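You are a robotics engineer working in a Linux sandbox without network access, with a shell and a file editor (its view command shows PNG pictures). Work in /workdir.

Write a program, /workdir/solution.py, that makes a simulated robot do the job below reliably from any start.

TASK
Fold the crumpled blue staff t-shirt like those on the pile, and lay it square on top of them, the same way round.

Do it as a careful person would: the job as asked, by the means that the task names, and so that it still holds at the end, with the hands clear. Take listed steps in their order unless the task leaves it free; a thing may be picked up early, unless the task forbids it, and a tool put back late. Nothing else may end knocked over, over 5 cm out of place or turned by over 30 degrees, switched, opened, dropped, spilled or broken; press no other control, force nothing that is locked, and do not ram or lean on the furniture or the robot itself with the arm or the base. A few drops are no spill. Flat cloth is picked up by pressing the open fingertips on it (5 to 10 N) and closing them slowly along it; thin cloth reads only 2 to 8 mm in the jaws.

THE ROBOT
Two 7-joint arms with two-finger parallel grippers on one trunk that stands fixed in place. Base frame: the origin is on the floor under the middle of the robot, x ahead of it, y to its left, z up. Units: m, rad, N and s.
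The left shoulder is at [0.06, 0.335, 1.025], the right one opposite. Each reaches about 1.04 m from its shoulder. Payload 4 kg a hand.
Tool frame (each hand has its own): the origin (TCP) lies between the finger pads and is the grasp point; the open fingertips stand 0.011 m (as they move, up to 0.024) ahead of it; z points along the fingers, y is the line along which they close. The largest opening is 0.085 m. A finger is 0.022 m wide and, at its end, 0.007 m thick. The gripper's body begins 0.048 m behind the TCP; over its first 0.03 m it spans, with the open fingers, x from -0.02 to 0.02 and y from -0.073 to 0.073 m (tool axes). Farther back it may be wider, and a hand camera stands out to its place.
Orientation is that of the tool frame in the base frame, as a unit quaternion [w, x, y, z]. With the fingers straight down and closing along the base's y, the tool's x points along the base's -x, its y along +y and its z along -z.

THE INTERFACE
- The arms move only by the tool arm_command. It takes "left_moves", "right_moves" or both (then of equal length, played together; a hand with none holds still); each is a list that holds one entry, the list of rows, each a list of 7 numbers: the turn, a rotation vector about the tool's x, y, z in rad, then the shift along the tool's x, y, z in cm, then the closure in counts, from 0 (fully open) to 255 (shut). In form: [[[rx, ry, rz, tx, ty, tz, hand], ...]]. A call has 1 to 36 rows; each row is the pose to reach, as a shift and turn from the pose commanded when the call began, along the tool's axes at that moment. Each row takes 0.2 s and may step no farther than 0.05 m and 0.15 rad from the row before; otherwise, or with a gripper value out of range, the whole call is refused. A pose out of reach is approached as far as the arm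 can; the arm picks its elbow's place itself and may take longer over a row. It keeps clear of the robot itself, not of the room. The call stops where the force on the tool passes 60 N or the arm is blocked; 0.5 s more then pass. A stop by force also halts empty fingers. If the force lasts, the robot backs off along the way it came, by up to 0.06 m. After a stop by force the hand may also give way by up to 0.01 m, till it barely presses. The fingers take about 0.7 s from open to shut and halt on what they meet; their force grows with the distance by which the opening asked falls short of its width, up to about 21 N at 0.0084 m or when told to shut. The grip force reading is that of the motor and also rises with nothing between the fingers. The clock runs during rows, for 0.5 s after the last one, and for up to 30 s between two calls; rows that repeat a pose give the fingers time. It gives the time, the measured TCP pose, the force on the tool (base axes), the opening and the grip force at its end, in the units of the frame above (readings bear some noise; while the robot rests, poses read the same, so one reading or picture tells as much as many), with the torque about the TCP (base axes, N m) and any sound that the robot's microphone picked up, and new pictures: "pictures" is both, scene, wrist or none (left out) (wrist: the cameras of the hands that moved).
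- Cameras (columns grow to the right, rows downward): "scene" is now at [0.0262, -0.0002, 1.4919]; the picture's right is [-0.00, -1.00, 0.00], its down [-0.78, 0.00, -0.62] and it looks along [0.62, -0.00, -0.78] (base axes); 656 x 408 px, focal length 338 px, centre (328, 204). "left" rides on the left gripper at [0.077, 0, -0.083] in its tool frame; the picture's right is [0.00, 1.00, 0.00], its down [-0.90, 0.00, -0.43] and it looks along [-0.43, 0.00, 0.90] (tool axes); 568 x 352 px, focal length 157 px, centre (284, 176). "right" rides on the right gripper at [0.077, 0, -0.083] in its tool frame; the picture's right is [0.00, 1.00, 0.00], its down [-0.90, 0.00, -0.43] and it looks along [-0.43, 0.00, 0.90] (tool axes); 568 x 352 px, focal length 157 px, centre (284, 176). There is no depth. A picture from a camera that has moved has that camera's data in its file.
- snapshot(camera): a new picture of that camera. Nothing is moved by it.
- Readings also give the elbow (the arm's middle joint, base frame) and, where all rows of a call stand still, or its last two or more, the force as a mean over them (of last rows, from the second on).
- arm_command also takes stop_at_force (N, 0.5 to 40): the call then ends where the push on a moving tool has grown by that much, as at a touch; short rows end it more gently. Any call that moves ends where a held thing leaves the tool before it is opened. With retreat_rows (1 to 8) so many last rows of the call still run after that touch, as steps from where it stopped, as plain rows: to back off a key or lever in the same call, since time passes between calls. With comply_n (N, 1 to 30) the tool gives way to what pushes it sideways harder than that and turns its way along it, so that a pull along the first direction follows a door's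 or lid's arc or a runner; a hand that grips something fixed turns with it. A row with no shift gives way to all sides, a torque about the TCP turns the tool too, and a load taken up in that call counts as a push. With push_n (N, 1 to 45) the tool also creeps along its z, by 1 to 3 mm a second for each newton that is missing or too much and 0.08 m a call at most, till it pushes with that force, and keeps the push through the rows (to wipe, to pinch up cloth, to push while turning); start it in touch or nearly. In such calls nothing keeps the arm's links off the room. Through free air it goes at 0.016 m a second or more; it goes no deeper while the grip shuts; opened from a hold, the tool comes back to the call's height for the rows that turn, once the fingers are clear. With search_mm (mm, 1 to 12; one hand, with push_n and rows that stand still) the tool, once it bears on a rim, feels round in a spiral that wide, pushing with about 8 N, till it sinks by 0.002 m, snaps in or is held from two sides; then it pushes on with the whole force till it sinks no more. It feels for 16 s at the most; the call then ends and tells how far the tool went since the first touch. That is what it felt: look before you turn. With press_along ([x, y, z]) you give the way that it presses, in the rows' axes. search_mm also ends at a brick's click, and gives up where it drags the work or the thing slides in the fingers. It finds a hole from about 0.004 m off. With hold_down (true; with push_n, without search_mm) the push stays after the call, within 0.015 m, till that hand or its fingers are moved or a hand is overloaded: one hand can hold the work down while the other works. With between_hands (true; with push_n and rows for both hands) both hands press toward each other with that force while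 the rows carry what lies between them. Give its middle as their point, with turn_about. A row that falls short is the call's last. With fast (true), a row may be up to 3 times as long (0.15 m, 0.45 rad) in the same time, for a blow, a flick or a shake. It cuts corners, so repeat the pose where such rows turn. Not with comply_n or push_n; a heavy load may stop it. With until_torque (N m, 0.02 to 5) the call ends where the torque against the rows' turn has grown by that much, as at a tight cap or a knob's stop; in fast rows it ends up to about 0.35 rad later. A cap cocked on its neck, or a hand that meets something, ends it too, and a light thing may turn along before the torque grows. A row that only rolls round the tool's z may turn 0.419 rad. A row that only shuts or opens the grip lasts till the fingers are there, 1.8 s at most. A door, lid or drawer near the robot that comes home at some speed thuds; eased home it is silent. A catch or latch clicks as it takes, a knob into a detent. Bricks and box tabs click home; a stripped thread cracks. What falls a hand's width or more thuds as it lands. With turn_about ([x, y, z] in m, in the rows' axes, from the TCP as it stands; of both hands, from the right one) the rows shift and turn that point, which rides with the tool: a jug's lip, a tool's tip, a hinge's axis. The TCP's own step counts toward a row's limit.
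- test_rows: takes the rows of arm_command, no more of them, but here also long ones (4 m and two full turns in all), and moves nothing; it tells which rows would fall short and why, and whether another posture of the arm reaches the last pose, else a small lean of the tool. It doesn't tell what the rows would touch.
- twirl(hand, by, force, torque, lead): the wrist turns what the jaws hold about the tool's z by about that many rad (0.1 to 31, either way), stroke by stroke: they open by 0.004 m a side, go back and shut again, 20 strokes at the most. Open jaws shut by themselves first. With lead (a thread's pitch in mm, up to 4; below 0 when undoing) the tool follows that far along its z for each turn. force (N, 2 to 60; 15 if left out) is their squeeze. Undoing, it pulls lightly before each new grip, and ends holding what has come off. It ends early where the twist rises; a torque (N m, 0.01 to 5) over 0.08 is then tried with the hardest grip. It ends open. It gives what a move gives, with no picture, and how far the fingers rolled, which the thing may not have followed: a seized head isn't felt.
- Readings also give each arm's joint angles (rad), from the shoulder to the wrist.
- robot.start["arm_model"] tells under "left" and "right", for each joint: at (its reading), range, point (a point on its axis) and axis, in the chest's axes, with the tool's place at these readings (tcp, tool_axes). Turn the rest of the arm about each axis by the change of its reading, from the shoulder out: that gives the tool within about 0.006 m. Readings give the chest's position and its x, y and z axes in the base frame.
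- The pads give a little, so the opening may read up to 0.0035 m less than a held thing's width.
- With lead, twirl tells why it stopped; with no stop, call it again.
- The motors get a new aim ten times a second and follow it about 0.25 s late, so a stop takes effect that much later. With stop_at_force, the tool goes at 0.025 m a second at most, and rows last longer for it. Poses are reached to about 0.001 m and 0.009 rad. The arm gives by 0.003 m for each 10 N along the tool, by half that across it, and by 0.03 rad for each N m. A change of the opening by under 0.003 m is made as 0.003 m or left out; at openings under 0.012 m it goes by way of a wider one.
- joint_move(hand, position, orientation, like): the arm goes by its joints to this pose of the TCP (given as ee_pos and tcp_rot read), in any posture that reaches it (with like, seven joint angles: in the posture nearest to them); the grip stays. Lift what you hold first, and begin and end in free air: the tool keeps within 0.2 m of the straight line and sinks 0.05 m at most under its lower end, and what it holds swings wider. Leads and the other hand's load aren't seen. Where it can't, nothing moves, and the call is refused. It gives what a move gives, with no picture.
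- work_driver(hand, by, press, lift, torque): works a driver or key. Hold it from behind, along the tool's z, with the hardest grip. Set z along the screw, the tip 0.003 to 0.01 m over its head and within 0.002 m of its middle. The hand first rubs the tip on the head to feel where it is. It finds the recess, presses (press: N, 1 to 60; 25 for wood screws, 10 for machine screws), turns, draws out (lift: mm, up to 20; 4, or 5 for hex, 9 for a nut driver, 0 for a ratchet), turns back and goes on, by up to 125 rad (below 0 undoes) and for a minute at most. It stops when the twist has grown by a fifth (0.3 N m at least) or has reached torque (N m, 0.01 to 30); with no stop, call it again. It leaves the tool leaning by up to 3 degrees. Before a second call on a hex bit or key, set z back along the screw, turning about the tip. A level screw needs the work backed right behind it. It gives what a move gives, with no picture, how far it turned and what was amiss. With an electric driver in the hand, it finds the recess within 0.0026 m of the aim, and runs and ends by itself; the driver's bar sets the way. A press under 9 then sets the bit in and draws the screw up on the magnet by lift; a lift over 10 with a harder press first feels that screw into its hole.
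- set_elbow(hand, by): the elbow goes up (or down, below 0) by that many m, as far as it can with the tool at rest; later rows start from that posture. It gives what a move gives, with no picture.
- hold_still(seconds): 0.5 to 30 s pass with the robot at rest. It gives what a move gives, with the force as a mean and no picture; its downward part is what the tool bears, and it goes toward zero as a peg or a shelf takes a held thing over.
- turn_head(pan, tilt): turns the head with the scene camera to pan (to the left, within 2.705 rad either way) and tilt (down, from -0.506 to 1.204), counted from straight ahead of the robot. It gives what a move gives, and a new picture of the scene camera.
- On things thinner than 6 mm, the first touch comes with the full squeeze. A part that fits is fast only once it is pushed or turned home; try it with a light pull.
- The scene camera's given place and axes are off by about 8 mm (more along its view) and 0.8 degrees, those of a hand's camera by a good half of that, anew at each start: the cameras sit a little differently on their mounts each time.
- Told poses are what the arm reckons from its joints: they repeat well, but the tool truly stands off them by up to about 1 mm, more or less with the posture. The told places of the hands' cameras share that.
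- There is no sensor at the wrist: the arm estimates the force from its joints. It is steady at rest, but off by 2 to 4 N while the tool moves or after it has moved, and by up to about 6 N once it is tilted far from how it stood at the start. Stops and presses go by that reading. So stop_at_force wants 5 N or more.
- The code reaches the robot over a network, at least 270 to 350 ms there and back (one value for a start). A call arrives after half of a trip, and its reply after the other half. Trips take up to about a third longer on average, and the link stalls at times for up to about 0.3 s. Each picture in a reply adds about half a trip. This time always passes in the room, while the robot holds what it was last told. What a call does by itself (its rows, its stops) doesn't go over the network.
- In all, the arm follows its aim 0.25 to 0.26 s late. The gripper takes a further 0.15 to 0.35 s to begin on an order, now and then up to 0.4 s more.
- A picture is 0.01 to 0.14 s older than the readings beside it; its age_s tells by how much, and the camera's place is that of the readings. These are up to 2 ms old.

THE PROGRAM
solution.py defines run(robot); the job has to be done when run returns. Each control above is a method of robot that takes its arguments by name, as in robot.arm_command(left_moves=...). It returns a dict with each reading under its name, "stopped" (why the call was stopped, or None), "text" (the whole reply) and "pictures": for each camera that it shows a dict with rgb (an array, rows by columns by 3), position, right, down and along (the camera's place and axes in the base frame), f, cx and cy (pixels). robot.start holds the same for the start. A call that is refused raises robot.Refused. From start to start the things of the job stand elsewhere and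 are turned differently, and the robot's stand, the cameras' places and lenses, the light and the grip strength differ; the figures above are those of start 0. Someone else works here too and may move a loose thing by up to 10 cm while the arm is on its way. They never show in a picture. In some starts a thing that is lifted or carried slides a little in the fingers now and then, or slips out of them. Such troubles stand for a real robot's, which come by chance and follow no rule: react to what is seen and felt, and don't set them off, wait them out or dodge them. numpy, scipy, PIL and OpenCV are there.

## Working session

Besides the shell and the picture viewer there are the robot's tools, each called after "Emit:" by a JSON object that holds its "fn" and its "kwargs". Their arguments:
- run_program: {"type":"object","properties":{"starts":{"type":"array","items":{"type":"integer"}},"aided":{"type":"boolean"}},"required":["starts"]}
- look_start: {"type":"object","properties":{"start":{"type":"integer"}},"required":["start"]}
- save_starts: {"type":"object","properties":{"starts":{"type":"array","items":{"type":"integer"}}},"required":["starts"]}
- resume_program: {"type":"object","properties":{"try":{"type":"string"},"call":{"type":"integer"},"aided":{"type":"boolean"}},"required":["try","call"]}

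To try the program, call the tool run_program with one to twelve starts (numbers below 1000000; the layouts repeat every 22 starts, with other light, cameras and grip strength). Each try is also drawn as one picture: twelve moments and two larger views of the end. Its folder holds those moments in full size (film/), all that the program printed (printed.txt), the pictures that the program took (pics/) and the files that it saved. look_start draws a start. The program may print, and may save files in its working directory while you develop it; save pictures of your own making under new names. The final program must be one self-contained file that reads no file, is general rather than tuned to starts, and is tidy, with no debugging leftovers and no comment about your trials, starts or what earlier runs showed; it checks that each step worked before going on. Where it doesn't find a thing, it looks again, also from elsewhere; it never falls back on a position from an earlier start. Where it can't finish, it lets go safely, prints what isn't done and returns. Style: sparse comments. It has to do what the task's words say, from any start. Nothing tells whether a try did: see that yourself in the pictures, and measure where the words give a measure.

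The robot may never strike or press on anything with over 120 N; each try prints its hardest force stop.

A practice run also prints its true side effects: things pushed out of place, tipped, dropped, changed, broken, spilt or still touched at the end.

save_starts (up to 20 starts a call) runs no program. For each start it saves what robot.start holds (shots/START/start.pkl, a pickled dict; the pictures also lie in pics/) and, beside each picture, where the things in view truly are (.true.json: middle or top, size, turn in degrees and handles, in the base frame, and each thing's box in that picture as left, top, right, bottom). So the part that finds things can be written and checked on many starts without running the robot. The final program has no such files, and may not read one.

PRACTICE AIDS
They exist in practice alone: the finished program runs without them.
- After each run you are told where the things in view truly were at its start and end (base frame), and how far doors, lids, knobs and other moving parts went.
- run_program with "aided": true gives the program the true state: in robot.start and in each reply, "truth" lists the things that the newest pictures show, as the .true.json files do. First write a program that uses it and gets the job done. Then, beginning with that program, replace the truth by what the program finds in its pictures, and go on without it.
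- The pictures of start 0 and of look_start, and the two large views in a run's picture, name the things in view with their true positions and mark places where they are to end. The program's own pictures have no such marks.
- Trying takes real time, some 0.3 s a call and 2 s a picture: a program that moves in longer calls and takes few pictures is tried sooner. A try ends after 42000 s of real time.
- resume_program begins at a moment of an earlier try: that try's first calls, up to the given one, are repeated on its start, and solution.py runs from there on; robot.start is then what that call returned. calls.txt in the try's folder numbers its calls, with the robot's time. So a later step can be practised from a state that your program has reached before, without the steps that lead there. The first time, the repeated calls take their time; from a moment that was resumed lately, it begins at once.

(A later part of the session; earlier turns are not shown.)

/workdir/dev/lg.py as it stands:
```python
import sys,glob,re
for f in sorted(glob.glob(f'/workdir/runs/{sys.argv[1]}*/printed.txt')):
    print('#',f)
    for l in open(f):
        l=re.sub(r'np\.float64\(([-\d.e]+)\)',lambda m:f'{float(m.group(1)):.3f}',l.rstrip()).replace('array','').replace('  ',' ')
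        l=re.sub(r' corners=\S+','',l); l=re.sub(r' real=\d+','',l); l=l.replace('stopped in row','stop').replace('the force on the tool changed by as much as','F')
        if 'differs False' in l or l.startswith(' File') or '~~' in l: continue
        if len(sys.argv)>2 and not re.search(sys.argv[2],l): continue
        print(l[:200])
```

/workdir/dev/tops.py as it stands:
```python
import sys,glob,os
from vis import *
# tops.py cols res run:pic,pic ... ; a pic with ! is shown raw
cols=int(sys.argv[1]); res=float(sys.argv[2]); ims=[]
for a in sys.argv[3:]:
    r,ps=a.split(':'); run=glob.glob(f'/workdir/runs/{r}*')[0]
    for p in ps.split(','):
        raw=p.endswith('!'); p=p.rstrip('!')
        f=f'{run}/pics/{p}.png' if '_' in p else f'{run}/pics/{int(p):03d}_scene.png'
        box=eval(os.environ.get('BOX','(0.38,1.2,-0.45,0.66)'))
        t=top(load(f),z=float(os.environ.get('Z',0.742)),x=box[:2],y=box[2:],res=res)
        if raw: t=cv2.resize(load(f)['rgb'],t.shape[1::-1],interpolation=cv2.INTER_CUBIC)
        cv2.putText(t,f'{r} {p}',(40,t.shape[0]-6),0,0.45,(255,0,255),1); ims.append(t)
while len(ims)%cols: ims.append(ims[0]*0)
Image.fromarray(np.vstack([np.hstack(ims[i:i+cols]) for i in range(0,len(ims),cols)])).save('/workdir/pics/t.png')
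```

Emit:
{"fn": "run_program", "kwargs": {"starts": [0,3], "aided": true}}

```text
start 0: the program ran to its end; ended at 367 s after 90 calls; force stops 0; side effects: staff pile was pushed out of place; staff tee is still touched; picture: runs/020_start0/film.png
truly, at the start (base frame, m): blue staff t-shirt middle [0.627, 0.056, 0.761], its own corners (two of the hem, then the upper outer ends) [[0.542, -0.045, 0.742], [0.545, -0.078, 0.742], [0.507, 0.159, 0.742], [0.59, 0.282, 0.747]], the middle of its top edge [0.721, 0.218, 0.745], 27% lying open
truly, at the end (base frame, m): blue staff t-shirt middle [0.694, -0.265, 0.786], its own corners (two of the hem, then the upper outer ends) [[0.844, -0.139, 0.792], [0.766, -0.287, 0.79], [0.765, -0.24, 0.787], [0.77, -0.013, 0.741]], the middle of its top edge [0.853, -0.293, 0.781], 35% lying open; folded blue t-shirt middle [0.708, -0.263, 0.769], turned -89.0 degrees; folded blue t-shirt middle [0.713, -0.293, 0.749], turned -90.0 degrees
[ 0. -0.  2.] g=58.4
  == differs False 
[grab] t=306.9 real=2605  | l [0.532 0.107 0.752] e=1/3 F=[2. 2. 2.] g=59.2 | r [0.792 0.094 0.756] e=2/6 F=[-1.  0.  0.] g=58.4
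[grab] t=311.2 real=2667  | l [0.533 0.107 0.755] e=0/6 F=[ 1.  4. 10.] g=7.2 | r [0.795 0.096 0.755] e=0/7 F=[-2. -0. 10.] g=4.8
[grab] t=313.7 real=2709  | r [0.793 0.094 0.768] e=13/4 F=[1. 2. 2.] g=65.2
[grab] t=314.8 real=2726  | r [0.795 0.095 0.755] e=2/4 F=[1. 0. 2.] g=65.6
[grab] t=318.0 real=2783  | r [0.796 0.1   0.755] e=0/8 F=[-1.  3. 10.] g=6.4
[lift] t=321.5 real=2835  | l [0.539 0.087 1.254] e=5/6 F=[ 2.  3. -1.] g=6.8 | r [0.807 0.09  1.246] e=14/25 F=[-1. -1. -0.] g=6.4
[stretch] t=323.6 real=2863 stopped in row 3 (left hand): the force on the tool changed by as much as was asked; the c | l [0.531 0.087 1.259] e=0/11 F=[ 4.  2. -0.] g=6.8 | r [0.809 0.092 1.262] e=0/11 F=[-3. -1. -0.] g=6.4
[lay] t=328.3 real=2927  | l [ 0.538 -0.396  0.809] e=9/4 F=[5. 4. 2.] g=6.8 | r [ 0.814 -0.393  0.804] e=4/5 F=[-4.  3.  2.] g=6.0
[look] t=335.8 real=2968  | l [0.486 0.619 1.039] e=12/10 F=[1. 3. 1.] g=41.6 | r [ 0.419 -0.677  1.051] e=3/7 F=[ 0.  2. -0.] g=42.0
      corners=[[0.877,-0.406,0.779],[0.751,0.004,0.741],[0.562,-0.088,0.772],[0.519,-0.428,0.789]] top_z=0.814 own_corners=[[0.84,-0.124,0.781],[0.763,-0.291,0.794],[0.763,-0.248,0.792],[0.751,0.004,0.741]] lies_open=0.37 neck=[0.848,-0.304,0.781]
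  == mark (array([ 0.689, -0.31 ]), np.float64(3.2)) 
[grab] t=342.4 real=2973  | l [ 0.539 -0.155  0.891] e=0/25 F=[ 0.  3. -1.] g=57.6 | r [ 0.814 -0.177  0.878] e=5/11 F=[-2.  1.  0.] g=57.2
  == differs False 
[grab] t=344.4 real=2980  | l [ 0.54  -0.155  0.791] e=0/5 F=[-0.  4. -1.] g=57.6 | r [ 0.81  -0.174  0.791] e=1/12 F=[ 0.  2. -0.] g=57.2
[grab] t=347.7 real=3030  | l [ 0.54  -0.159  0.791] e=0/23 F=[ 1. -1. 10.] g=4.4 | r [ 0.813 -0.177  0.793] e=0/18 F=[-0. -4. 10.] g=6.8
[grab] t=349.4 real=3056  | l [ 0.54  -0.156  0.811] e=9/18 F=[2. 2. 1.] g=65.2
[grab] t=350.5 real=3071  | l [ 0.54  -0.16   0.791] e=1/1 F=[0. 2. 1.] g=65.2
[grab] t=357.7 real=3192  | l [ 0.54  -0.164  0.791] e=0/17 F=[-2.  0. 12.] g=4.4
[grab] t=359.5 real=3224  | l [ 0.54  -0.159  0.81 ] e=11/4 F=[1. 4. 1.] g=71.6
[grab] t=360.7 real=3244  | l [ 0.541 -0.165  0.791] e=1/6 F=[-0.  4.  1.] g=71.6
[grab] t=365.4 real=3329  | l [ 0.541 -0.171  0.791] e=0/22 F=[ 0. -1. 12.] g=3.6
[grab] t=367.1 real=3359  | l [ 0.541 -0.165  0.808] e=13/23 F=[0. 4. 0.] g=78.8
Not done: the cloth could not be pinched

start 3: the program ran to its end; ended at 203 s after 49 calls; force stops 0; side effects: staff pile was pushed out of place; picture: runs/020_start3/film.png
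truly, at the start (base frame, m): blue staff t-shirt middle [0.641, 0.042, 0.761], its own corners (two of the hem, then the upper outer ends) [[0.547, -0.051, 0.742], [0.547, -0.084, 0.742], [0.531, 0.155, 0.742], [0.624, 0.27, 0.747]], the middle of its top edge [0.749, 0.195, 0.745], 27% lying open
truly, at the end (base frame, m): blue staff t-shirt middle [0.673, -0.241, 0.78], its own corners (two of the hem, then the upper outer ends) [[0.785, -0.091, 0.742], [0.797, -0.274, 0.786], [0.747, -0.206, 0.78], [0.697, 0.056, 0.743]], the middle of its top edge [0.864, -0.265, 0.781], 41% lying open; folded blue t-shirt middle [0.704, -0.261, 0.769], turned -87.0 degrees; folded blue t-shirt middle [0.708, -0.286, 0.749], turned -89.0 degrees
753] e=0/14 F=[ 1.  0. 10.] g=7.0 | l [0.586 0.242 0.753] e=0/12 F=[ 2. -0. 10.] g=7.8
[lift] t=154.5 real=1133  | l [ 0.786 -0.139  1.254] e=7/5 F=[-2.  1. -1.] g=6.7 | r [ 0.529 -0.143  1.253] e=9/3 F=[ 2. -1. -3.] g=6.7
[stretch] t=156.2 real=1166 stopped in row 3 (right hand): the force on the tool changed by as much as was asked; the  | l [ 0.791 -0.142  1.264] e=0/7 F=[-3.  0. -0.] g=6.7 | r [ 0.527 -0.14   1.261] e=0/3 F=[ 3. -0. -3.] g=6.7
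[lay] t=160.6 real=1242  | l [0.794 0.332 0.763] e=5/21 F=[-0. -3.  3.] g=6.7 | r [0.53  0.333 0.765] e=5/3 F=[ 2. -3. -0.] g=6.7
[look] t=168.1 real=1289  | l [0.482 0.62  1.05 ] e=2/9 F=[1. 1. 1.] g=41.4 | r [ 0.419 -0.681  1.045] e=6/5 F=[-1. -1. -1.] g=41.4
      corners=[[0.754,-0.095,0.751],[0.838,0.363,0.749],[0.508,0.35,0.764],[0.51,0.003,0.762]] top_z=0.779 own_corners=[[0.811,0.287,0.742],[0.767,-0.026,0.741],[0.729,-0.11,0.772],[0.716,0.179,0.741]] lies_open=0.43 neck=[0.861,0.221,0.742]
  == mark (array([0.665, 0.226]), np.float64(-2.1)) 
  == measure_fold (array([0.665, 0.226]), np.float64(-2.1)) 0.1569827079772949
[grab] t=174.4 real=1294  | l [0.526 0.102 0.84 ] e=3/3 F=[-1. -1. -1.] g=59.2 | r [0.789 0.091 0.844] e=3/5 F=[ 1. -2. -3.] g=58.8
  == differs False 
[grab] t=176.6 real=1301  | l [0.528 0.101 0.753] e=1/3 F=[1. 1. 1.] g=59.2 | r [0.789 0.093 0.756] e=2/2 F=[ 2. -1. -1.] g=58.8
[grab] t=184.1 real=1446  | l [0.529 0.1   0.755] e=0/6 F=[ 1. -0. 10.] g=7.0 | r [0.793 0.096 0.757] e=0/12 F=[ 1. -0. 10.] g=6.7
[lift] t=188.0 real=1503  | l [0.52  0.089 1.255] e=6/6 F=[0. 2. 1.] g=6.3 | r [0.783 0.1   1.247] e=14/7 F=[ 1. -2. -4.] g=6.3
[stretch] t=189.9 real=1532 stopped in row 3 (right hand): the force on the tool changed by as much as was asked; the  | l [0.514 0.088 1.26 ] e=0/6 F=[ 3.  0. -1.] g=6.3 | r [0.788 0.104 1.26 ] e=0/7 F=[-2. -1. -3.] g=6.3
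[lay] t=194.3 real=1599  | l [ 0.543 -0.389  0.804] e=2/10 F=[-0.  2.  5.] g=6.3 | r [ 0.814 -0.377  0.804] e=2/9 F=[ 1.  0. -0.] g=6.3
[look] t=196.9 real=1632  | l [ 0.534 -0.417  0.862] e=0/38 F=[-0.  1.  1.] g=41.4 | r [ 0.824 -0.4    0.881] e=0/8 F=[ 0. -1. -2.] g=41.1
      corners=[[0.879,-0.386,0.785],[0.697,0.056,0.743],[0.498,-0.084,0.762],[0.527,-0.421,0.792]] top_z=0.811 own_corners=[[0.785,-0.091,0.742],[0.797,-0.274,0.786],[0.747,-0.206,0.78],[0.697,0.056,0.743]] lies_open=0.41 neck=[0.864,-0.265,0.781]
      pile [0.704, -0.261, 0.769] -87.0
      pile [0.708, -0.286, 0.749] -89.0
Not done: the shirt's print is not to be seen
```

```bash
cd /workdir; python3 dev/lg.py 020_start3 | cut -c1-230; ls runs/020_start3/pics | grep scene.png | tr '\n' ' '
```

```text
# /workdir/runs/020_start3/printed.txt
[survey] t=4.0 | l [0.639 0.16 1.04 ] e=1/0 F=[-0. -1. -0.] g=85.1 | r [ 0.66 -0.42 1.04] e=0/3 F=[-1. 0. -1.] g=85.1
[survey] t=10.3 | l [0.64 0.16 1.041] e=1/3 F=[0. 1. 1.] g=85.1 | r [ 0.66 -0.419 1.041] e=1/3 F=[-0. 1. -0.] g=85.1
[survey] t=14.8 | l [0.481 0.619 1.051] e=2/4 F=[0. 1. 0.] g=85.1 | r [ 0.42 -0.68  1.051] e=1/4 F=[ 0. 0. -2.] g=85.1
[feel_table] t=20.6 | l [0.68 0.351 0.783] e=1/3 F=[ 1. -0. -1.] g=0.0
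[feel_table] t=23.2 stop 9 (left hand): F was asked; the c | l [0.68 0.351 0.748] e=0/3 F=[-0. 0. 1.] g=0.0
 == find_pile None (([ 0.71 , -0.504]), 1.200)
 == survey None (0.741, 0.776, 0.480, 0.505)
[look] t=27.3 | l [0.48 0.619 1.047] e=3/3 F=[2. 0. 0.] g=0.0 | r [ 0.42 -0.68 1.05] e=0/4 F=[-1. -0. -1.] g=85.1
   top_z=0.801 own_corners=[[0.547,-0.051,0.742],[0.547,-0.084,0.742],[0.531,0.155,0.742],[0.624,0.27,0.747]] lies_open=0.27 neck=[0.749,0.195,0.745]
   pile [0.71, -0.504, 0.769] -89.0
 == find_pile None (([ 0.71 , -0.504]), 1.200)
 == flat_print None
 == corner_spots ({'left': ([0.624, 0.248]), 'right': ([ 0.567, -0.073])}, {'left': 1.396, 'right': -1.745})
[grab] t=32.3 | l [0.623 0.249 0.843] e=2/5 F=[ 1. 0. -1.] g=50.3 | r [ 0.569 -0.074 0.841] e=2/5 F=[-1. 0. -2.] g=50.3
[grab] t=34.1 | l [0.623 0.248 0.753] e=3/5 F=[0. 1. 3.] g=50.3 | r [ 0.567 -0.072 0.752] e=2/9 F=[-1. -1. 3.] g=50.3
[grab] t=36.5 | l [0.627 0.248 0.755] e=0/15 F=[1. 0. 9.] g=6.7 | r [ 0.569 -0.071 0.754] e=0/10 F=[ 1. -0. 7.] g=7.8
[lift] t=41.7 | l [0.385 0.237 1.414] e=9/4 F=[-0. -0. -1.] g=6.3 | r [ 0.388 -0.087 1.415] e=7/7 F=[ 1. -0. -2.] g=6.7
[stretch] t=45.8 stop 15 (right hand): F was asked; the | l [0.39 0.301 1.421] e=0/4 F=[-0. -3. 1.] g=5.9 | r [ 0.39 -0.152 1.421] e=0/5 F=[ 1. 2. -2.] g=6.7
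[lay] t=51.5 | l [0.991 0.3  0.767] e=2/6 F=[-1. -3. -0.] g=5.9 | r [ 0.991 -0.157 0.77 ] e=7/5 F=[ 1. 3. -2.] g=5.9
[look] t=57.7 | l [0.479 0.623 1.052] e=4/9 F=[-0. -2. 0.] g=42.2 | r [ 0.416 -0.678 1.051] e=5/10 F=[ 1. 0. -2.] g=42.2
   top_z=0.786 own_corners=[[0.989,-0.121,0.748],[0.636,-0.267,0.764],[0.481,0.246,0.744],[0.998,0.299,0.786]] lies_open=0.84 neck=[0.849,0.348,0.742]
 == find_pile None (([ 0.71 , -0.504]), 1.200)
 == flat_print None
 == side_spots ({'left': ([0.635, 0.291]), 'right': ([ 0.64 , -0.271])}, {'left': 1.580, 'right': -1.561})
[grab] t=62.7 | l [0.637 0.293 0.84 ] e=3/7 F=[-2. 1. -0.] g=50.7 | r [ 0.644 -0.274 0.839] e=6/8 F=[-0. 1. -1.] g=51.1
[grab] t=65.2 | l [0.634 0.292 0.75 ] e=1/7 F=[-1. -2. 0.] g=50.7 | r [ 0.64 -0.271 0.751] e=1/7 F=[ 1. -0. 0.] g=48.1
[grab] t=72.4 | l [0.636 0.291 0.751] e=0/11 F=[ 0. -1. 8.] g=3.3 | r [ 0.642 -0.27  0.75 ] e=0/16 F=[-1. 0. 8.] g=3.7
[lift] t=76.5 | l [0.387 0.321 1.345] e=7/6 F=[ 1. 0. -2.] g=3.3 | r [ 0.387 -0.232 1.345] e=9/13 F=[ 2. -2. -3.] g=3.7
[stretch] t=78.9 stop 6 (right hand): F was asked; the | l [0.39 0.344 1.352] e=0/12 F=[ 2. -3. 2.] g=3.3 | r [ 0.39 -0.257 1.352] e=0/2 F=[ 0. 2. -2.] g=3.7
[lay] t=84.3 | l [0.941 0.342 0.762] e=6/12 F=[-2. -3. 2.] g=3.0 | r [ 0.945 -0.256 0.767] e=2/10 F=[ 0. 2. -3.] g=3.7
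[look] t=89.7 | l [0.481 0.622 1.054] e=5/3 F=[ 1. -1. -2.] g=42.2 | r [ 0.42 -0.684 1.053] e=5/9 F=[ 2. 0. -2.] g=41.4
   top_z=0.767 own_corners=[[0.547,-0.25,0.742],[0.988,-0.224,0.757],[0.836,0.277,0.747],[0.466,0.267,0.683]] lies_open=0.85 neck=[0.77,0.398,0.742]
 == find_pile None (([ 0.71 , -0.504]), 1.200)
 == flat_print (([0.76, 0.19]), 88.800)
 == cross_spots ({'left': ([0.955, 0.049]), 'right': ([0.562, 0.058])}, {'left': 3.121, 'right': -3.163})
 == spread (([0.76, 0.19]), 88.800)
 == cross_spots ({'left': ([0.955, 0.049]), 'right': ([0.562, 0.058])}, {'left': 3.121, 'right': -3.163})
[grab] t=96.7 | l [0.955 0.051 0.838] e=3/7 F=[-1. 0. 0.] g=50.7 | r [0.561 0.057 0.835] e=6/10 F=[ 0. -1. -1.] g=50.3
[grab] t=99.2 | l [0.954 0.05 0.757] e=1/7 F=[-0. 0. 0.] g=50.0 | r [0.562 0.057 0.751] e=1/10 F=[-0. -1. -1.] g=50.3
[grab] t=106.4 | l [0.96 0.049 0.757] e=0/15 F=[-4. 2. 8.] g=6.7 | r [0.561 0.057 0.751] e=0/8 F=[ 0. -0. 9.] g=3.7
[lift] t=109.8 | l [0.913 0.425 1.092] e=0/29 F=[-2. 2. -1.] g=6.3 | r [0.508 0.425 1.085] e=0/8 F=[ 0. -1. -2.] g=3.3
[stretch] t=111.5 stop 4 (right hand): F was asked; the | l [0.925 0.424 1.092] e=0/12 F=[-2. 2. -1.] g=6.3 | r [0.499 0.424 1.085] e=0/8 F=[ 3. -1. -4.] g=3.3
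[lay] t=116.0 | l [ 0.917 -0.01  0.763] e=6/15 F=[-3. 2. 9.] g=6.3 | r [ 0.494 -0.01  0.76 ] e=3/7 F=[ 2. 0. -0.] g=3.3
[look] t=122.3 | l [0.484 0.62 1.051] e=4/12 F=[-1. -1. 1.] g=41.1 | r [ 0.425 -0.68  1.052] e=5/10 F=[ 1. -0. 0.] g=41.1
   top_z=0.784 own_corners=[[0.499,0.261,0.745],[0.94,0.171,0.743],[0.883,0.215,0.769],[0.473,0.178,0.631]] lies_open=0.46 neck=[0.721,0.31,0.742]
   pile [0.71, -0.504, 0.769] -89.0
 == find_pile None (([ 0.71 , -0.503]), 1.400)
[slide_pile] t=127.1 | r [ 0.715 -0.697 0.861] e=1/4 F=[ 1. 0. -1.] g=85.1
[slide_pile] t=130.4 | r [ 0.714 -0.697 0.747] e=2/9 F=[ 0. -1. -1.] g=85.1
[slide_pile] t=134.2 | r [ 0.706 -0.412 0.752] e=6/8 F=[ 1. -6. 8.] g=87.7
[look] t=135.7 stop 3 (right hand): the held thing left the tool; the commanded pose is now the | l [0.48 0.62 1.05] e=0/8 F=[-0. 0. -1.] g=41.1 | r [ 0.707 -0.43  0.821] e=0/7 F=[ 0. 0. -1.] g=85.1
   top_z=0.784 own_corners=[[0.499,0.261,0.745],[0.94,0.171,0.743],[0.883,0.215,0.769],[0.473,0.178,0.631]] lies_open=0.46 neck=[0.721,0.31,0.742]
   pile [0.708, -0.286, 0.749] -89.0
   pile [0.704, -0.261, 0.769] -87.0
 == find_pile None (([ 0.705, -0.255]), 3.200)
 == mark (([0.714, 0.101]), 89.700)
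 == measure_fold (([0.714, 0.101]), 89.700) 0.14491577744483947
[grab] t=140.8 | r [ 0.583 -0.018 0.841] e=0/3 F=[-0. -1. -1.] g=57.3 | l [0.584 0.242 0.841] e=1/2 F=[ 1. 0. -0.] g=58.5
[grab] t=142.7 | r [ 0.583 -0.019 0.75 ] e=0/3 F=[ 1. -1. 0.] g=57.3 | l [0.584 0.243 0.75 ] e=1/2 F=[ 1. -1. 1.] g=58.5
[grab] t=149.8 | r [ 0.586 -0.016 0.753] e=0/14 F=[ 1. 0. 10.] g=7.0 | l [0.586 0.242 0.753] e=0/12 F=[ 2. -0. 10.] g=7.8
[lift] t=154.5 | l [ 0.786 -0.139 1.254] e=7/5 F=[-2. 1. -1.] g=6.7 | r [ 0.529 -0.143 1.253] e=9/3 F=[ 2. -1. -3.] g=6.7
[stretch] t=156.2 stop 3 (right hand): F was asked; the | l [ 0.791 -0.142 1.264] e=0/7 F=[-3. 0. -0.] g=6.7 | r [ 0.527 -0.14  1.261] e=0/3 F=[ 3. -0. -3.] g=6.7
[lay] t=160.6 | l [0.794 0.332 0.763] e=5/21 F=[-0. -3. 3.] g=6.7 | r [0.53 0.333 0.765] e=5/3 F=[ 2. -3. -0.] g=6.7
[look] t=168.1 | l [0.482 0.62 1.05 ] e=2/9 F=[1. 1. 1.] g=41.4 | r [ 0.419 -0.681 1.045] e=6/5 F=[-1. -1. -1.] g=41.4
   top_z=0.779 own_corners=[[0.811,0.287,0.742],[0.767,-0.026,0.741],[0.729,-0.11,0.772],[0.716,0.179,0.741]] lies_open=0.43 neck=[0.861,0.221,0.742]
 == mark (([0.665, 0.226]), -2.100)
 == measure_fold (([0.665, 0.226]), -2.100) 0.1569827079772949
[grab] t=174.4 | l [0.526 0.102 0.84 ] e=3/3 F=[-1. -1. -1.] g=59.2 | r [0.789 0.091 0.844] e=3/5 F=[ 1. -2. -3.] g=58.8
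[grab] t=176.6 | l [0.528 0.101 0.753] e=1/3 F=[1. 1. 1.] g=59.2 | r [0.789 0.093 0.756] e=2/2 F=[ 2. -1. -1.] g=58.8
[grab] t=184.1 | l [0.529 0.1  0.755] e=0/6 F=[ 1. -0. 10.] g=7.0 | r [0.793 0.096 0.757] e=0/12 F=[ 1. -0. 10.] g=6.7
[lift] t=188.0 | l [0.52 0.089 1.255] e=6/6 F=[0. 2. 1.] g=6.3 | r [0.783 0.1  1.247] e=14/7 F=[ 1. -2. -4.] g=6.3
[stretch] t=189.9 stop 3 (right hand): F was asked; the | l [0.514 0.088 1.26 ] e=0/6 F=[ 3. 0. -1.] g=6.3 | r [0.788 0.104 1.26 ] e=0/7 F=[-2. -1. -3.] g=6.3
[lay] t=194.3 | l [ 0.543 -0.389 0.804] e=2/10 F=[-0. 2. 5.] g=6.3 | r [ 0.814 -0.377 0.804] e=2/9 F=[ 1. 0. -0.] g=6.3
[look] t=196.9 | l [ 0.534 -0.417 0.862] e=0/38 F=[-0. 1. 1.] g=41.4 | r [ 0.824 -0.4  0.881] e=0/8 F=[ 0. -1. -2.] g=41.1
   top_z=0.811 own_corners=[[0.785,-0.091,0.742],[0.797,-0.274,0.786],[0.747,-0.206,0.78],[0.697,0.056,0.743]] lies_open=0.41 neck=[0.864,-0.265,0.781]
   pile [0.704, -0.261, 0.769] -87.0
   pile [0.708, -0.286, 0.749] -89.0
Not done: the shirt's print is not to be seen
000_scene.png 001_scene.png 005_scene.png 009_scene.png 010_scene.png 016_scene.png 017_scene.png 018_scene.png 023_scene.png 024_scene.png 025_scene.png 026_scene.png 031_scene.png 032_scene.png 033_scene.png 034_scene.png 038_scene.png 039_scene.png 044_scene.png 045_scene.png 046_scene.png 047_scene.png 052_scene.png 053_scene.png 054_scene.png 055_scene.png 056_scene.png 057_scene.png 
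```

```bash
cd /workdir; python3 dev/lg.py 020_start0 | cut -c1-200; ls runs/020_start0/pics | grep scene.png | tr '\n' ' '
```

```text
# /workdir/runs/020_start0/printed.txt
[survey] t=4.0 | l [0.639 0.16 1.04 ] e=1/3 F=[-1. 2. -0.] g=85.2 | r [ 0.66 -0.42 1.04] e=0/3 F=[-0. 3. 1.] g=85.2
[survey] t=10.4 | l [0.64 0.16 1.04] e=0/4 F=[2. 1. 0.] g=85.2 | r [ 0.66 -0.42 1.04] e=0/6 F=[-1. 0. 2.] g=85.2
[survey] t=14.2 | l [0.481 0.62 1.05 ] e=1/5 F=[-0. 3. 0.] g=85.2 | r [ 0.421 -0.68  1.05 ] e=1/5 F=[-1. 1. 1.] g=85.2
[feel_table] t=19.4 | l [0.681 0.37 0.782] e=1/3 F=[-0. 2. 1.] g=0.0
[feel_table] t=22.0 stop 9 (left hand): F was asked; the c | l [0.68 0.37 0.748] e=0/4 F=[1. 1. 1.] g=0.0
 == find_pile None (([ 0.707, -0.5 ]), 1.200)
 == survey None (0.741, 0.772, 0.483, 0.505)
[look] t=26.1 | l [0.481 0.621 1.05 ] e=2/3 F=[0. 2. 1.] g=0.0 | r [ 0.42 -0.68 1.05] e=0/3 F=[-1. 0. 0.] g=85.2
   top_z=0.801 own_corners=[[0.542,-0.045,0.742],[0.545,-0.078,0.742],[0.507,0.159,0.742],[0.59,0.282,0.747]] lies_open=0.27 neck=[0.721,0.218,0.745]
   pile [0.71, -0.504, 0.769] -89.0
 == find_pile None (([ 0.71 , -0.503]), 1.200)
 == flat_print None
 == corner_spots ({'left': ([0.59 , 0.257]), 'right': ([ 0.563, -0.068])}, {'left': 1.489, 'right': -1.652})
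[grab] t=31.7 | l [0.589 0.259 0.841] e=2/4 F=[ 1. 3. -1.] g=50.4 | r [ 0.564 -0.069 0.839] e=2/3 F=[-2. 2. 0.] g=49.2
[grab] t=33.5 | l [0.59 0.258 0.752] e=2/2 F=[-2. 2. 4.] g=50.8 | r [ 0.564 -0.067 0.752] e=2/6 F=[-2. 0. 6.] g=50.0
[grab] t=36.6 | l [0.591 0.257 0.754] e=0/10 F=[ 1. 2. 10.] g=6.4 | r [ 0.564 -0.067 0.755] e=0/10 F=[-1. 0. 8.] g=8.8
[lift] t=40.9 | l [0.39 0.24 1.415] e=6/5 F=[3. 3. 0.] g=4.0 | r [ 0.391 -0.088 1.415] e=5/4 F=[ 0. 0. -0.] g=8.0
[stretch] t=44.8 stop 15 (left hand): F was asked; the | l [0.392 0.3  1.42 ] e=0/3 F=[2. 0. 0.] g=4.0 | r [ 0.391 -0.15  1.421] e=0/14 F=[ 0. 2. -1.] g=7.6
[lay] t=50.8 | l [0.994 0.302 0.769] e=6/10 F=[-0. -2. -1.] g=4.0 | r [ 0.993 -0.151 0.769] e=4/5 F=[-1. 2. 2.] g=6.4
[look] t=57.4 | l [0.48 0.619 1.05 ] e=1/12 F=[0. 2. 0.] g=42.0 | r [ 0.417 -0.679 1.048] e=4/5 F=[-3. 2. 0.] g=41.6
   top_z=0.776 own_corners=[[0.996,-0.124,0.756],[0.622,-0.269,0.764],[0.461,0.094,0.664],[1.008,0.302,0.77]] lies_open=0.83 neck=[0.695,0.313,0.742]
   pile [0.71, -0.504, 0.769] -89.0
 == find_pile None (([ 0.71 , -0.503]), 1.300)
 == flat_print None
 == side_spots ({'left': ([0.529, 0.196]), 'right': ([ 0.647, -0.281])}, {'left': 1.813, 'right': -1.329})
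[grab] t=61.6 | l [0.53 0.195 0.842] e=2/8 F=[ 2. 1. -0.] g=50.0 | r [ 0.649 -0.283 0.841] e=3/9 F=[-1. 1. 1.] g=49.6
[grab] t=63.7 | l [0.53 0.195 0.751] e=2/8 F=[1. 1. 1.] g=50.0 | r [ 0.647 -0.28  0.75 ] e=1/9 F=[-1. 1. 3.] g=49.6
[grab] t=71.1 | l [0.532 0.195 0.75 ] e=0/8 F=[2. 2. 8.] g=2.4 | r [ 0.649 -0.28  0.753] e=0/12 F=[-1. 1. 8.] g=6.4
[grab] t=72.9 | l [0.53 0.196 0.776] e=5/7 F=[ 1. 0. -0.] g=56.4
[grab] t=74.1 | l [0.532 0.194 0.75 ] e=1/7 F=[1. 2. 0.] g=56.4
[grab] t=77.8 | l [0.533 0.194 0.751] e=0/12 F=[-1. 1. 10.] g=3.6
[lift] t=82.5 | l [0.39 0.289 1.345] e=6/4 F=[2. 3. 0.] g=3.6 | r [ 0.389 -0.197 1.345] e=7/12 F=[ 0. 1. -0.] g=5.6
[stretch] t=85.4 stop 8 (left hand): F was asked; the c | l [0.392 0.322 1.35 ] e=0/5 F=[ 2. 1. -2.] g=3.6 | r [ 0.393 -0.233 1.35 ] e=0/14 F=[-1. 3. 0.] g=5.6
[lay] t=90.9 | l [0.948 0.322 0.767] e=3/6 F=[0. 1. 1.] g=3.6 | r [ 0.945 -0.234 0.765] e=4/8 F=[-0. 2. 1.] g=5.2
[look] t=97.1 | l [0.48 0.62 1.049] e=1/2 F=[-0. 2. -0.] g=41.6 | r [ 0.418 -0.678 1.05 ] e=2/7 F=[-2. 2. 1.] g=42.0
   top_z=0.769 own_corners=[[0.551,-0.234,0.742],[0.981,-0.222,0.769],[0.83,0.255,0.754],[0.461,0.266,0.71]] lies_open=0.79 neck=[0.803,0.386,0.742]
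 == find_pile None (([ 0.71 , -0.503]), 1.300)
 == flat_print None
 == side_spots ({'left': ([0.596, 0.314]), 'right': ([ 0.584, -0.21 ])}, {'left': 1.548, 'right': -1.593})
[grab] t=101.7 | l [0.595 0.314 0.841] e=0/4 F=[0. 1. 0.] g=50.4 | r [ 0.587 -0.21  0.84 ] e=3/9 F=[-1. 2. 1.] g=49.2
[grab] t=103.6 | l [0.595 0.315 0.749] e=1/6 F=[-0. 2. -1.] g=50.4 | r [ 0.584 -0.21  0.751] e=1/9 F=[-1. 1. 4.] g=49.2
[grab] t=111.0 | l [0.597 0.314 0.75 ] e=0/6 F=[-0. 2. 8.] g=4.8 | r [ 0.585 -0.209 0.753] e=0/10 F=[-0. 0. 8.] g=8.4
[lift] t=115.2 | l [0.391 0.304 1.346] e=5/6 F=[-0. 2. -1.] g=4.8 | r [ 0.393 -0.217 1.346] e=4/12 F=[ 0. -1. 0.] g=8.0
[stretch] t=117.6 stop 7 (right hand): F was asked; the | l [0.392 0.329 1.351] e=0/3 F=[ 2. -1. 0.] g=4.8 | r [ 0.392 -0.239 1.351] e=0/4 F=[-1. 3. -0.] g=8.0
[lay] t=123.2 | l [0.947 0.332 0.766] e=5/9 F=[ 1. -1. 2.] g=4.8 | r [ 0.95 -0.241 0.77 ] e=6/9 F=[-1. 2. 0.] g=7.6
[look] t=129.4 | l [0.48 0.62 1.052] e=2/12 F=[1. 2. 1.] g=41.6 | r [ 0.421 -0.68  1.05 ] e=1/8 F=[-1. 0. 1.] g=41.6
   top_z=0.769 own_corners=[[0.959,-0.274,0.742],[0.596,-0.249,0.754],[0.456,0.24,0.713],[0.841,0.251,0.749]] lies_open=0.84 neck=[0.795,0.375,0.742]
   pile [0.71, -0.504, 0.769] -89.0
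 == find_pile None (([ 0.71 , -0.503]), 1.300)
 == flat_print None
 == side_spots ({'left': ([0.591, 0.302]), 'right': ([ 0.593, -0.26 ])}, {'left': 1.575, 'right': -1.567})
[grab] t=133.6 | l [0.591 0.305 0.838] e=4/14 F=[0. 2. 0.] g=48.8 | r [ 0.594 -0.263 0.838] e=4/12 F=[-1. 0. 0.] g=48.8
[grab] t=136.2 | l [0.591 0.301 0.75 ] e=1/7 F=[1. 2. 1.] g=48.8 | r [ 0.594 -0.26  0.75 ] e=1/10 F=[-1. 1. 2.] g=48.8
[grab] t=140.3 | l [0.593 0.301 0.75 ] e=0/7 F=[-0. 1. 8.] g=3.2 | r [ 0.595 -0.26  0.75 ] e=0/11 F=[-2. -0. 8.] g=4.0
[lift] t=145.1 | l [0.391 0.326 1.346] e=5/5 F=[0. 3. 0.] g=3.2 | r [ 0.39 -0.23  1.345] e=9/10 F=[ 0. -0. 0.] g=4.0
[stretch] t=147.5 stop 6 (left hand): F was asked; the c | l [0.392 0.344 1.35 ] e=0/2 F=[ 1. -1. 1.] g=3.2 | r [ 0.392 -0.254 1.351] e=0/17 F=[-1. 2. 0.] g=4.0
[lay] t=153.1 | l [0.948 0.344 0.768] e=3/2 F=[ 1. -1. 1.] g=3.2 | r [ 0.951 -0.257 0.77 ] e=8/10 F=[-3. 3. -0.] g=3.6
[look] t=158.6 | l [0.478 0.62 1.051] e=2/8 F=[0. 3. 0.] g=42.0 | r [ 0.416 -0.677 1.048] e=5/14 F=[ 2. 0. -0.] g=41.6
   top_z=0.764 own_corners=[[0.561,-0.266,0.742],[0.998,-0.206,0.745],[0.833,0.281,0.749],[0.462,0.272,0.702]] lies_open=0.85 neck=[0.787,0.41,0.742]
   pile [0.71, -0.504, 0.769] -89.0
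 == find_pile None (([ 0.71 , -0.503]), 1.200)
 == flat_print (([0.766, 0.196]), 89.500)
 == cross_spots None
 == side_spots ({'left': ([0.583, 0.331]), 'right': ([ 0.592, -0.234])}, {'left': 1.587, 'right': -1.554})
[grab] t=162.8 | l [0.583 0.333 0.84 ] e=2/11 F=[-1. 2. 1.] g=49.2 | r [ 0.59 -0.234 0.841] e=2/3 F=[-0. 0. 0.] g=50.8
[grab] t=165.4 | l [0.583 0.333 0.749] e=2/11 F=[-1. 0. 1.] g=49.2 | r [ 0.59 -0.234 0.751] e=2/3 F=[-2. -1. 0.] g=50.8
[grab] t=168.7 | l [0.584 0.331 0.75 ] e=0/10 F=[-1. 2. 8.] g=4.0 | r [ 0.594 -0.234 0.75 ] e=0/7 F=[-3. -0. 8.] g=5.2
[lift] t=173.5 | l [0.39 0.324 1.346] e=6/7 F=[0. 3. 1.] g=4.0 | r [ 0.393 -0.239 1.344] e=6/7 F=[0. 1. 0.] g=4.8
[stretch] t=175.9 stop 7 (left hand): F was asked; the c | l [0.393 0.347 1.35 ] e=0/14 F=[ 1. -2. 0.] g=4.0 | r [ 0.393 -0.26  1.35 ] e=0/4 F=[ 0. 5. -1.] g=4.8
[lay] t=181.4 | l [0.949 0.35 0.768] e=5/5 F=[ 1. -2. 2.] g=4.0 | r [ 0.946 -0.26  0.765] e=4/9 F=[-1. 5. 2.] g=4.8
[look] t=187.6 | l [0.478 0.62 1.048] e=3/10 F=[-1. 1. 0.] g=42.0 | r [ 0.42 -0.68  1.054] e=4/12 F=[ 0. 0. -0.] g=41.6
   top_z=0.778 own_corners=[[0.944,-0.285,0.746],[0.567,-0.227,0.769],[0.462,0.277,0.713],[0.842,0.265,0.747]] lies_open=0.86 neck=[0.8,0.4,0.742]
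 == find_pile None (([ 0.71 , -0.503]), 1.200)
 == flat_print None
 == side_spots ({'left': ([0.598, 0.332]), 'right': ([ 0.578, -0.227])}, {'left': 1.535, 'right': -1.606})
[grab] t=192.6 | l [0.6  0.334 0.84 ] e=3/10 F=[1. 2. 1.] g=50.8 | r [ 0.579 -0.229 0.837] e=4/11 F=[-1. 0. 1.] g=50.8
[grab] t=194.4 | l [0.598 0.333 0.75 ] e=1/9 F=[-1. 2. 1.] g=50.8 | r [ 0.578 -0.228 0.75 ] e=1/12 F=[-1. 0. -0.] g=50.8
[grab] t=200.5 | l [0.6  0.333 0.75 ] e=0/11 F=[-2. 1. 8.] g=6.4 | r [ 0.58 -0.227 0.75 ] e=0/13 F=[-0. 1. 8.] g=3.2
[lift] t=204.6 | l [0.389 0.32 1.345] e=8/11 F=[0. 3. 1.] g=3.6 | r [ 0.388 -0.238 1.345] e=8/8 F=[1. 0. 1.] g=3.2
[stretch] t=207.3 stop 8 (left hand): F was asked; the c | l [0.392 0.352 1.351] e=0/10 F=[ 1. -1. 0.] g=3.6 | r [ 0.392 -0.263 1.35 ] e=0/4 F=[-1. 5. -0.] g=3.2
[lay] t=212.9 | l [0.95 0.354 0.768] e=5/7 F=[-1. -3. 2.] g=3.6 | r [ 0.948 -0.265 0.767] e=4/5 F=[-1. 5. 2.] g=3.2
[look] t=218.6 | l [0.476 0.62 1.05 ] e=4/9 F=[1. 2. 2.] g=41.6 | r [ 0.416 -0.681 1.052] e=4/10 F=[-1. 2. 1.] g=42.0
   top_z=0.772 own_corners=[[0.57,-0.261,0.742],[0.945,-0.251,0.76],[0.836,0.275,0.746],[0.466,0.266,0.718]] lies_open=0.84 neck=[0.8,0.405,0.742]
 == find_pile None (([ 0.71 , -0.503]), 1.200)
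 == flat_print (([0.769, 0.194]), 87.000)
 == cross_spots ({'left': ([0.96 , 0.048]), 'right': ([0.58 , 0.068])}, {'left': 3.089, 'right': -3.194})
 == spread (([0.769, 0.194]), 87.000)
 == cross_spots ({'left': ([0.96 , 0.048]), 'right': ([0.58 , 0.068])}, {'left': 3.089, 'right': -3.194})
[grab] t=228.4 | l [0.967 0.054 0.839] e=10/13 F=[1. 4. 1.] g=50.4 | r [0.586 0.066 0.836] e=8/11 F=[-1. 1. 0.] g=48.0
[grab] t=230.4 | l [0.96 0.047 0.756] e=1/3 F=[2. 4. 2.] g=50.4 | r [0.58 0.067 0.75 ] e=1/12 F=[-1. 1. 1.] g=48.0
[grab] t=236.4 | l [0.964 0.045 0.757] e=0/5 F=[0. 3. 8.] g=8.0 | r [0.579 0.069 0.75 ] e=0/5 F=[0. 2. 9.] g=4.0
[lift] t=240.8 | l [0.903 0.461 1.119] e=7/10 F=[-1. 4. 1.] g=7.2 | r [0.513 0.458 1.12 ] e=6/1 F=[2. 2. 1.] g=4.0
[stretch] t=243.7 | l [0.92 0.459 1.125] e=1/14 F=[-2. 3. -1.] g=6.8 | r [0.496 0.46 1.124] e=2/6 F=[ 4. 1. -1.] g=4.0
[lay] t=248.1 | l [ 0.922 -0.01  0.763] e=8/12 F=[-2. 5. 8.] g=6.8 | r [ 0.496 -0.011 0.758] e=2/7 F=[3. 1. 1.] g=3.6
[look] t=254.5 | l [0.478 0.62 1.04 ] e=11/5 F=[-1. 1. 1.] g=42.0 | r [ 0.42 -0.678 1.049] e=2/6 F=[-0. 0. 2.] g=41.6
   top_z=0.783 own_corners=[[0.531,0.278,0.746],[0.886,0.165,0.741],[0.861,0.225,0.762],[0.469,0.17,0.65]] lies_open=0.44 neck=[0.731,0.323,0.742]
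   pile [0.71, -0.504, 0.769] -89.0
 == find_pile None (([ 0.71 , -0.503]), 1.200)
[slide_pile] t=258.3 | r [ 0.714 -0.697 0.859] e=1/3 F=[-0. 0. 0.] g=85.2
[slide_pile] t=261.0 | r [ 0.715 -0.697 0.746] e=1/4 F=[-1. 1. 2.] g=85.2
[slide_pile] t=264.8 | r [ 0.71 -0.413 0.754] e=8/13 F=[ 1. -4. 8.] g=86.0
[look] t=269.3 | l [0.479 0.621 1.05 ] e=1/5 F=[-1. 2. 0.] g=42.0 | r [ 0.423 -0.678 1.044] e=7/13 F=[-0. 0. 0.] g=85.2
   top_z=0.783 own_corners=[[0.531,0.278,0.746],[0.886,0.165,0.741],[0.861,0.225,0.762],[0.469,0.17,0.65]] lies_open=0.44 neck=[0.731,0.323,0.742]
 == find_pile None (([ 0.709, -0.265]), 1.000)
 == mark (([0.716, 0.107]), 92.600)
 == measure_fold (([0.716, 0.107]), 92.600) 0.1459234982728958
[grab] t=274.9 | r [ 0.59 -0.02  0.843] e=3/4 F=[-1. 2. 1.] g=58.4 | l [0.58 0.241 0.841] e=1/4 F=[0. 3. 0.] g=59.2
[grab] t=276.7 | r [ 0.591 -0.02  0.75 ] e=1/4 F=[-0. 0. 2.] g=58.4 | l [0.58 0.241 0.75 ] e=1/4 F=[0. 1. 1.] g=59.2
[grab] t=279.6 | r [ 0.593 -0.018 0.752] e=0/16 F=[ 0. 0. 10.] g=7.2 | l [0.582 0.24 0.753] e=0/13 F=[-1. 2. 9.] g=8.0
[lift] t=284.3 | l [ 0.787 -0.141 1.254] e=8/9 F=[2. 2. 0.] g=7.2 | r [ 0.532 -0.143 1.251] e=10/7 F=[ 1. 1. -1.] g=6.4
[stretch] t=286.1 stop 3 (left hand): F was asked; the c | l [ 0.794 -0.141 1.261] e=0/10 F=[-1. 4. 2.] g=7.2 | r [ 0.529 -0.14  1.261] e=0/3 F=[ 2. 2. -2.] g=6.4
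[lay] t=290.5 | l [0.795 0.332 0.763] e=3/17 F=[-1. 1. 3.] g=7.2 | r [0.529 0.33 0.761] e=3/4 F=[ 1. -1. 1.] g=6.4
[look] t=298.1 | l [0.481 0.621 1.05 ] e=1/6 F=[-1. 1. -1.] g=42.0 | r [ 0.423 -0.679 1.051] e=4/6 F=[-0. 1. 1.] g=41.6
   top_z=0.781 own_corners=[[0.83,0.325,0.744],[0.74,-0.017,0.742],[0.722,-0.117,0.766],[0.738,0.192,0.741]] lies_open=0.44 neck=[0.869,0.205,0.742]
 == mark (([0.669, 0.23 ]), -2.800)
 == measure_fold (([0.669, 0.23 ]), -2.800) 0.15548166185617446
[grab] t=304.5 | l [0.532 0.107 0.84 ] e=1/3 F=[0. 2. 2.] g=59.2 | r [0.79 0.094 0.839] e=2/6 F=[ 0. -0. 2.] g=58.4
[grab] t=306.9 | l [0.532 0.107 0.752] e=1/3 F=[2. 2. 2.] g=59.2 | r [0.792 0.094 0.756] e=2/6 F=[-1. 0. 0.] g=58.4
[grab] t=311.2 | l [0.533 0.107 0.755] e=0/6 F=[ 1. 4. 10.] g=7.2 | r [0.795 0.096 0.755] e=0/7 F=[-2. -0. 10.] g=4.8
[grab] t=313.7 | r [0.793 0.094 0.768] e=13/4 F=[1. 2. 2.] g=65.2
[grab] t=314.8 | r [0.795 0.095 0.755] e=2/4 F=[1. 0. 2.] g=65.6
[grab] t=318.0 | r [0.796 0.1  0.755] e=0/8 F=[-1. 3. 10.] g=6.4
[lift] t=321.5 | l [0.539 0.087 1.254] e=5/6 F=[ 2. 3. -1.] g=6.8 | r [0.807 0.09 1.246] e=14/25 F=[-1. -1. -0.] g=6.4
[stretch] t=323.6 stop 3 (left hand): F was asked; the c | l [0.531 0.087 1.259] e=0/11 F=[ 4. 2. -0.] g=6.8 | r [0.809 0.092 1.262] e=0/11 F=[-3. -1. -0.] g=6.4
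[lay] t=328.3 | l [ 0.538 -0.396 0.809] e=9/4 F=[5. 4. 2.] g=6.8 | r [ 0.814 -0.393 0.804] e=4/5 F=[-4. 3. 2.] g=6.0
[look] t=335.8 | l [0.486 0.619 1.039] e=12/10 F=[1. 3. 1.] g=41.6 | r [ 0.419 -0.677 1.051] e=3/7 F=[ 0. 2. -0.] g=42.0
   top_z=0.814 own_corners=[[0.84,-0.124,0.781],[0.763,-0.291,0.794],[0.763,-0.248,0.792],[0.751,0.004,0.741]] lies_open=0.37 neck=[0.848,-0.304,0.781]
 == mark (([ 0.689, -0.31 ]), 3.200)
[grab] t=342.4 | l [ 0.539 -0.155 0.891] e=0/25 F=[ 0. 3. -1.] g=57.6 | r [ 0.814 -0.177 0.878] e=5/11 F=[-2. 1. 0.] g=57.2
[grab] t=344.4 | l [ 0.54 -0.155 0.791] e=0/5 F=[-0. 4. -1.] g=57.6 | r [ 0.81 -0.174 0.791] e=1/12 F=[ 0. 2. -0.] g=57.2
[grab] t=347.7 | l [ 0.54 -0.159 0.791] e=0/23 F=[ 1. -1. 10.] g=4.4 | r [ 0.813 -0.177 0.793] e=0/18 F=[-0. -4. 10.] g=6.8
[grab] t=349.4 | l [ 0.54 -0.156 0.811] e=9/18 F=[2. 2. 1.] g=65.2
[grab] t=350.5 | l [ 0.54 -0.16  0.791] e=1/1 F=[0. 2. 1.] g=65.2
[grab] t=357.7 | l [ 0.54 -0.164 0.791] e=0/17 F=[-2. 0. 12.] g=4.4
[grab] t=359.5 | l [ 0.54 -0.159 0.81 ] e=11/4 F=[1. 4. 1.] g=71.6
[grab] t=360.7 | l [ 0.541 -0.165 0.791] e=1/6 F=[-0. 4. 1.] g=71.6
[grab] t=365.4 | l [ 0.541 -0.171 0.791] e=0/22 F=[ 0. -1. 12.] g=3.6
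[grab] t=367.1 | l [ 0.541 -0.165 0.808] e=13/23 F=[0. 4. 0.] g=78.8
Not done: the cloth could not be pinched
000_scene.png 001_scene.png 005_scene.png 009_scene.png 010_scene.png 016_scene.png 017_scene.png 018_scene.png 027_scene.png 028_scene.png 029_scene.png 030_scene.png 035_scene.png 036_scene.png 037_scene.png 038_scene.png 043_scene.png 044_scene.png 045_scene.png 046_scene.png 051_scene.png 052_scene.png 053_scene.png 054_scene.png 059_scene.png 060_scene.png 061_scene.png 062_scene.png 067_scene.png 068_scene.png 069_scene.png 070_scene.png 073_scene.png 074_scene.png 078_scene.png 079_scene.png 080_scene.png 081_scene.png 089_scene.png 090_scene.png 091_scene.png 092_scene.png 
```

```bash
cd /workdir/dev; BOX="(0.38,1.12,-0.55,0.6)" python3 tops.py 4 0.0025 020_start3:17,25,33,38,46,54 020_start0:17,29,61,69,73,81,91
```

```text
(no output)
```

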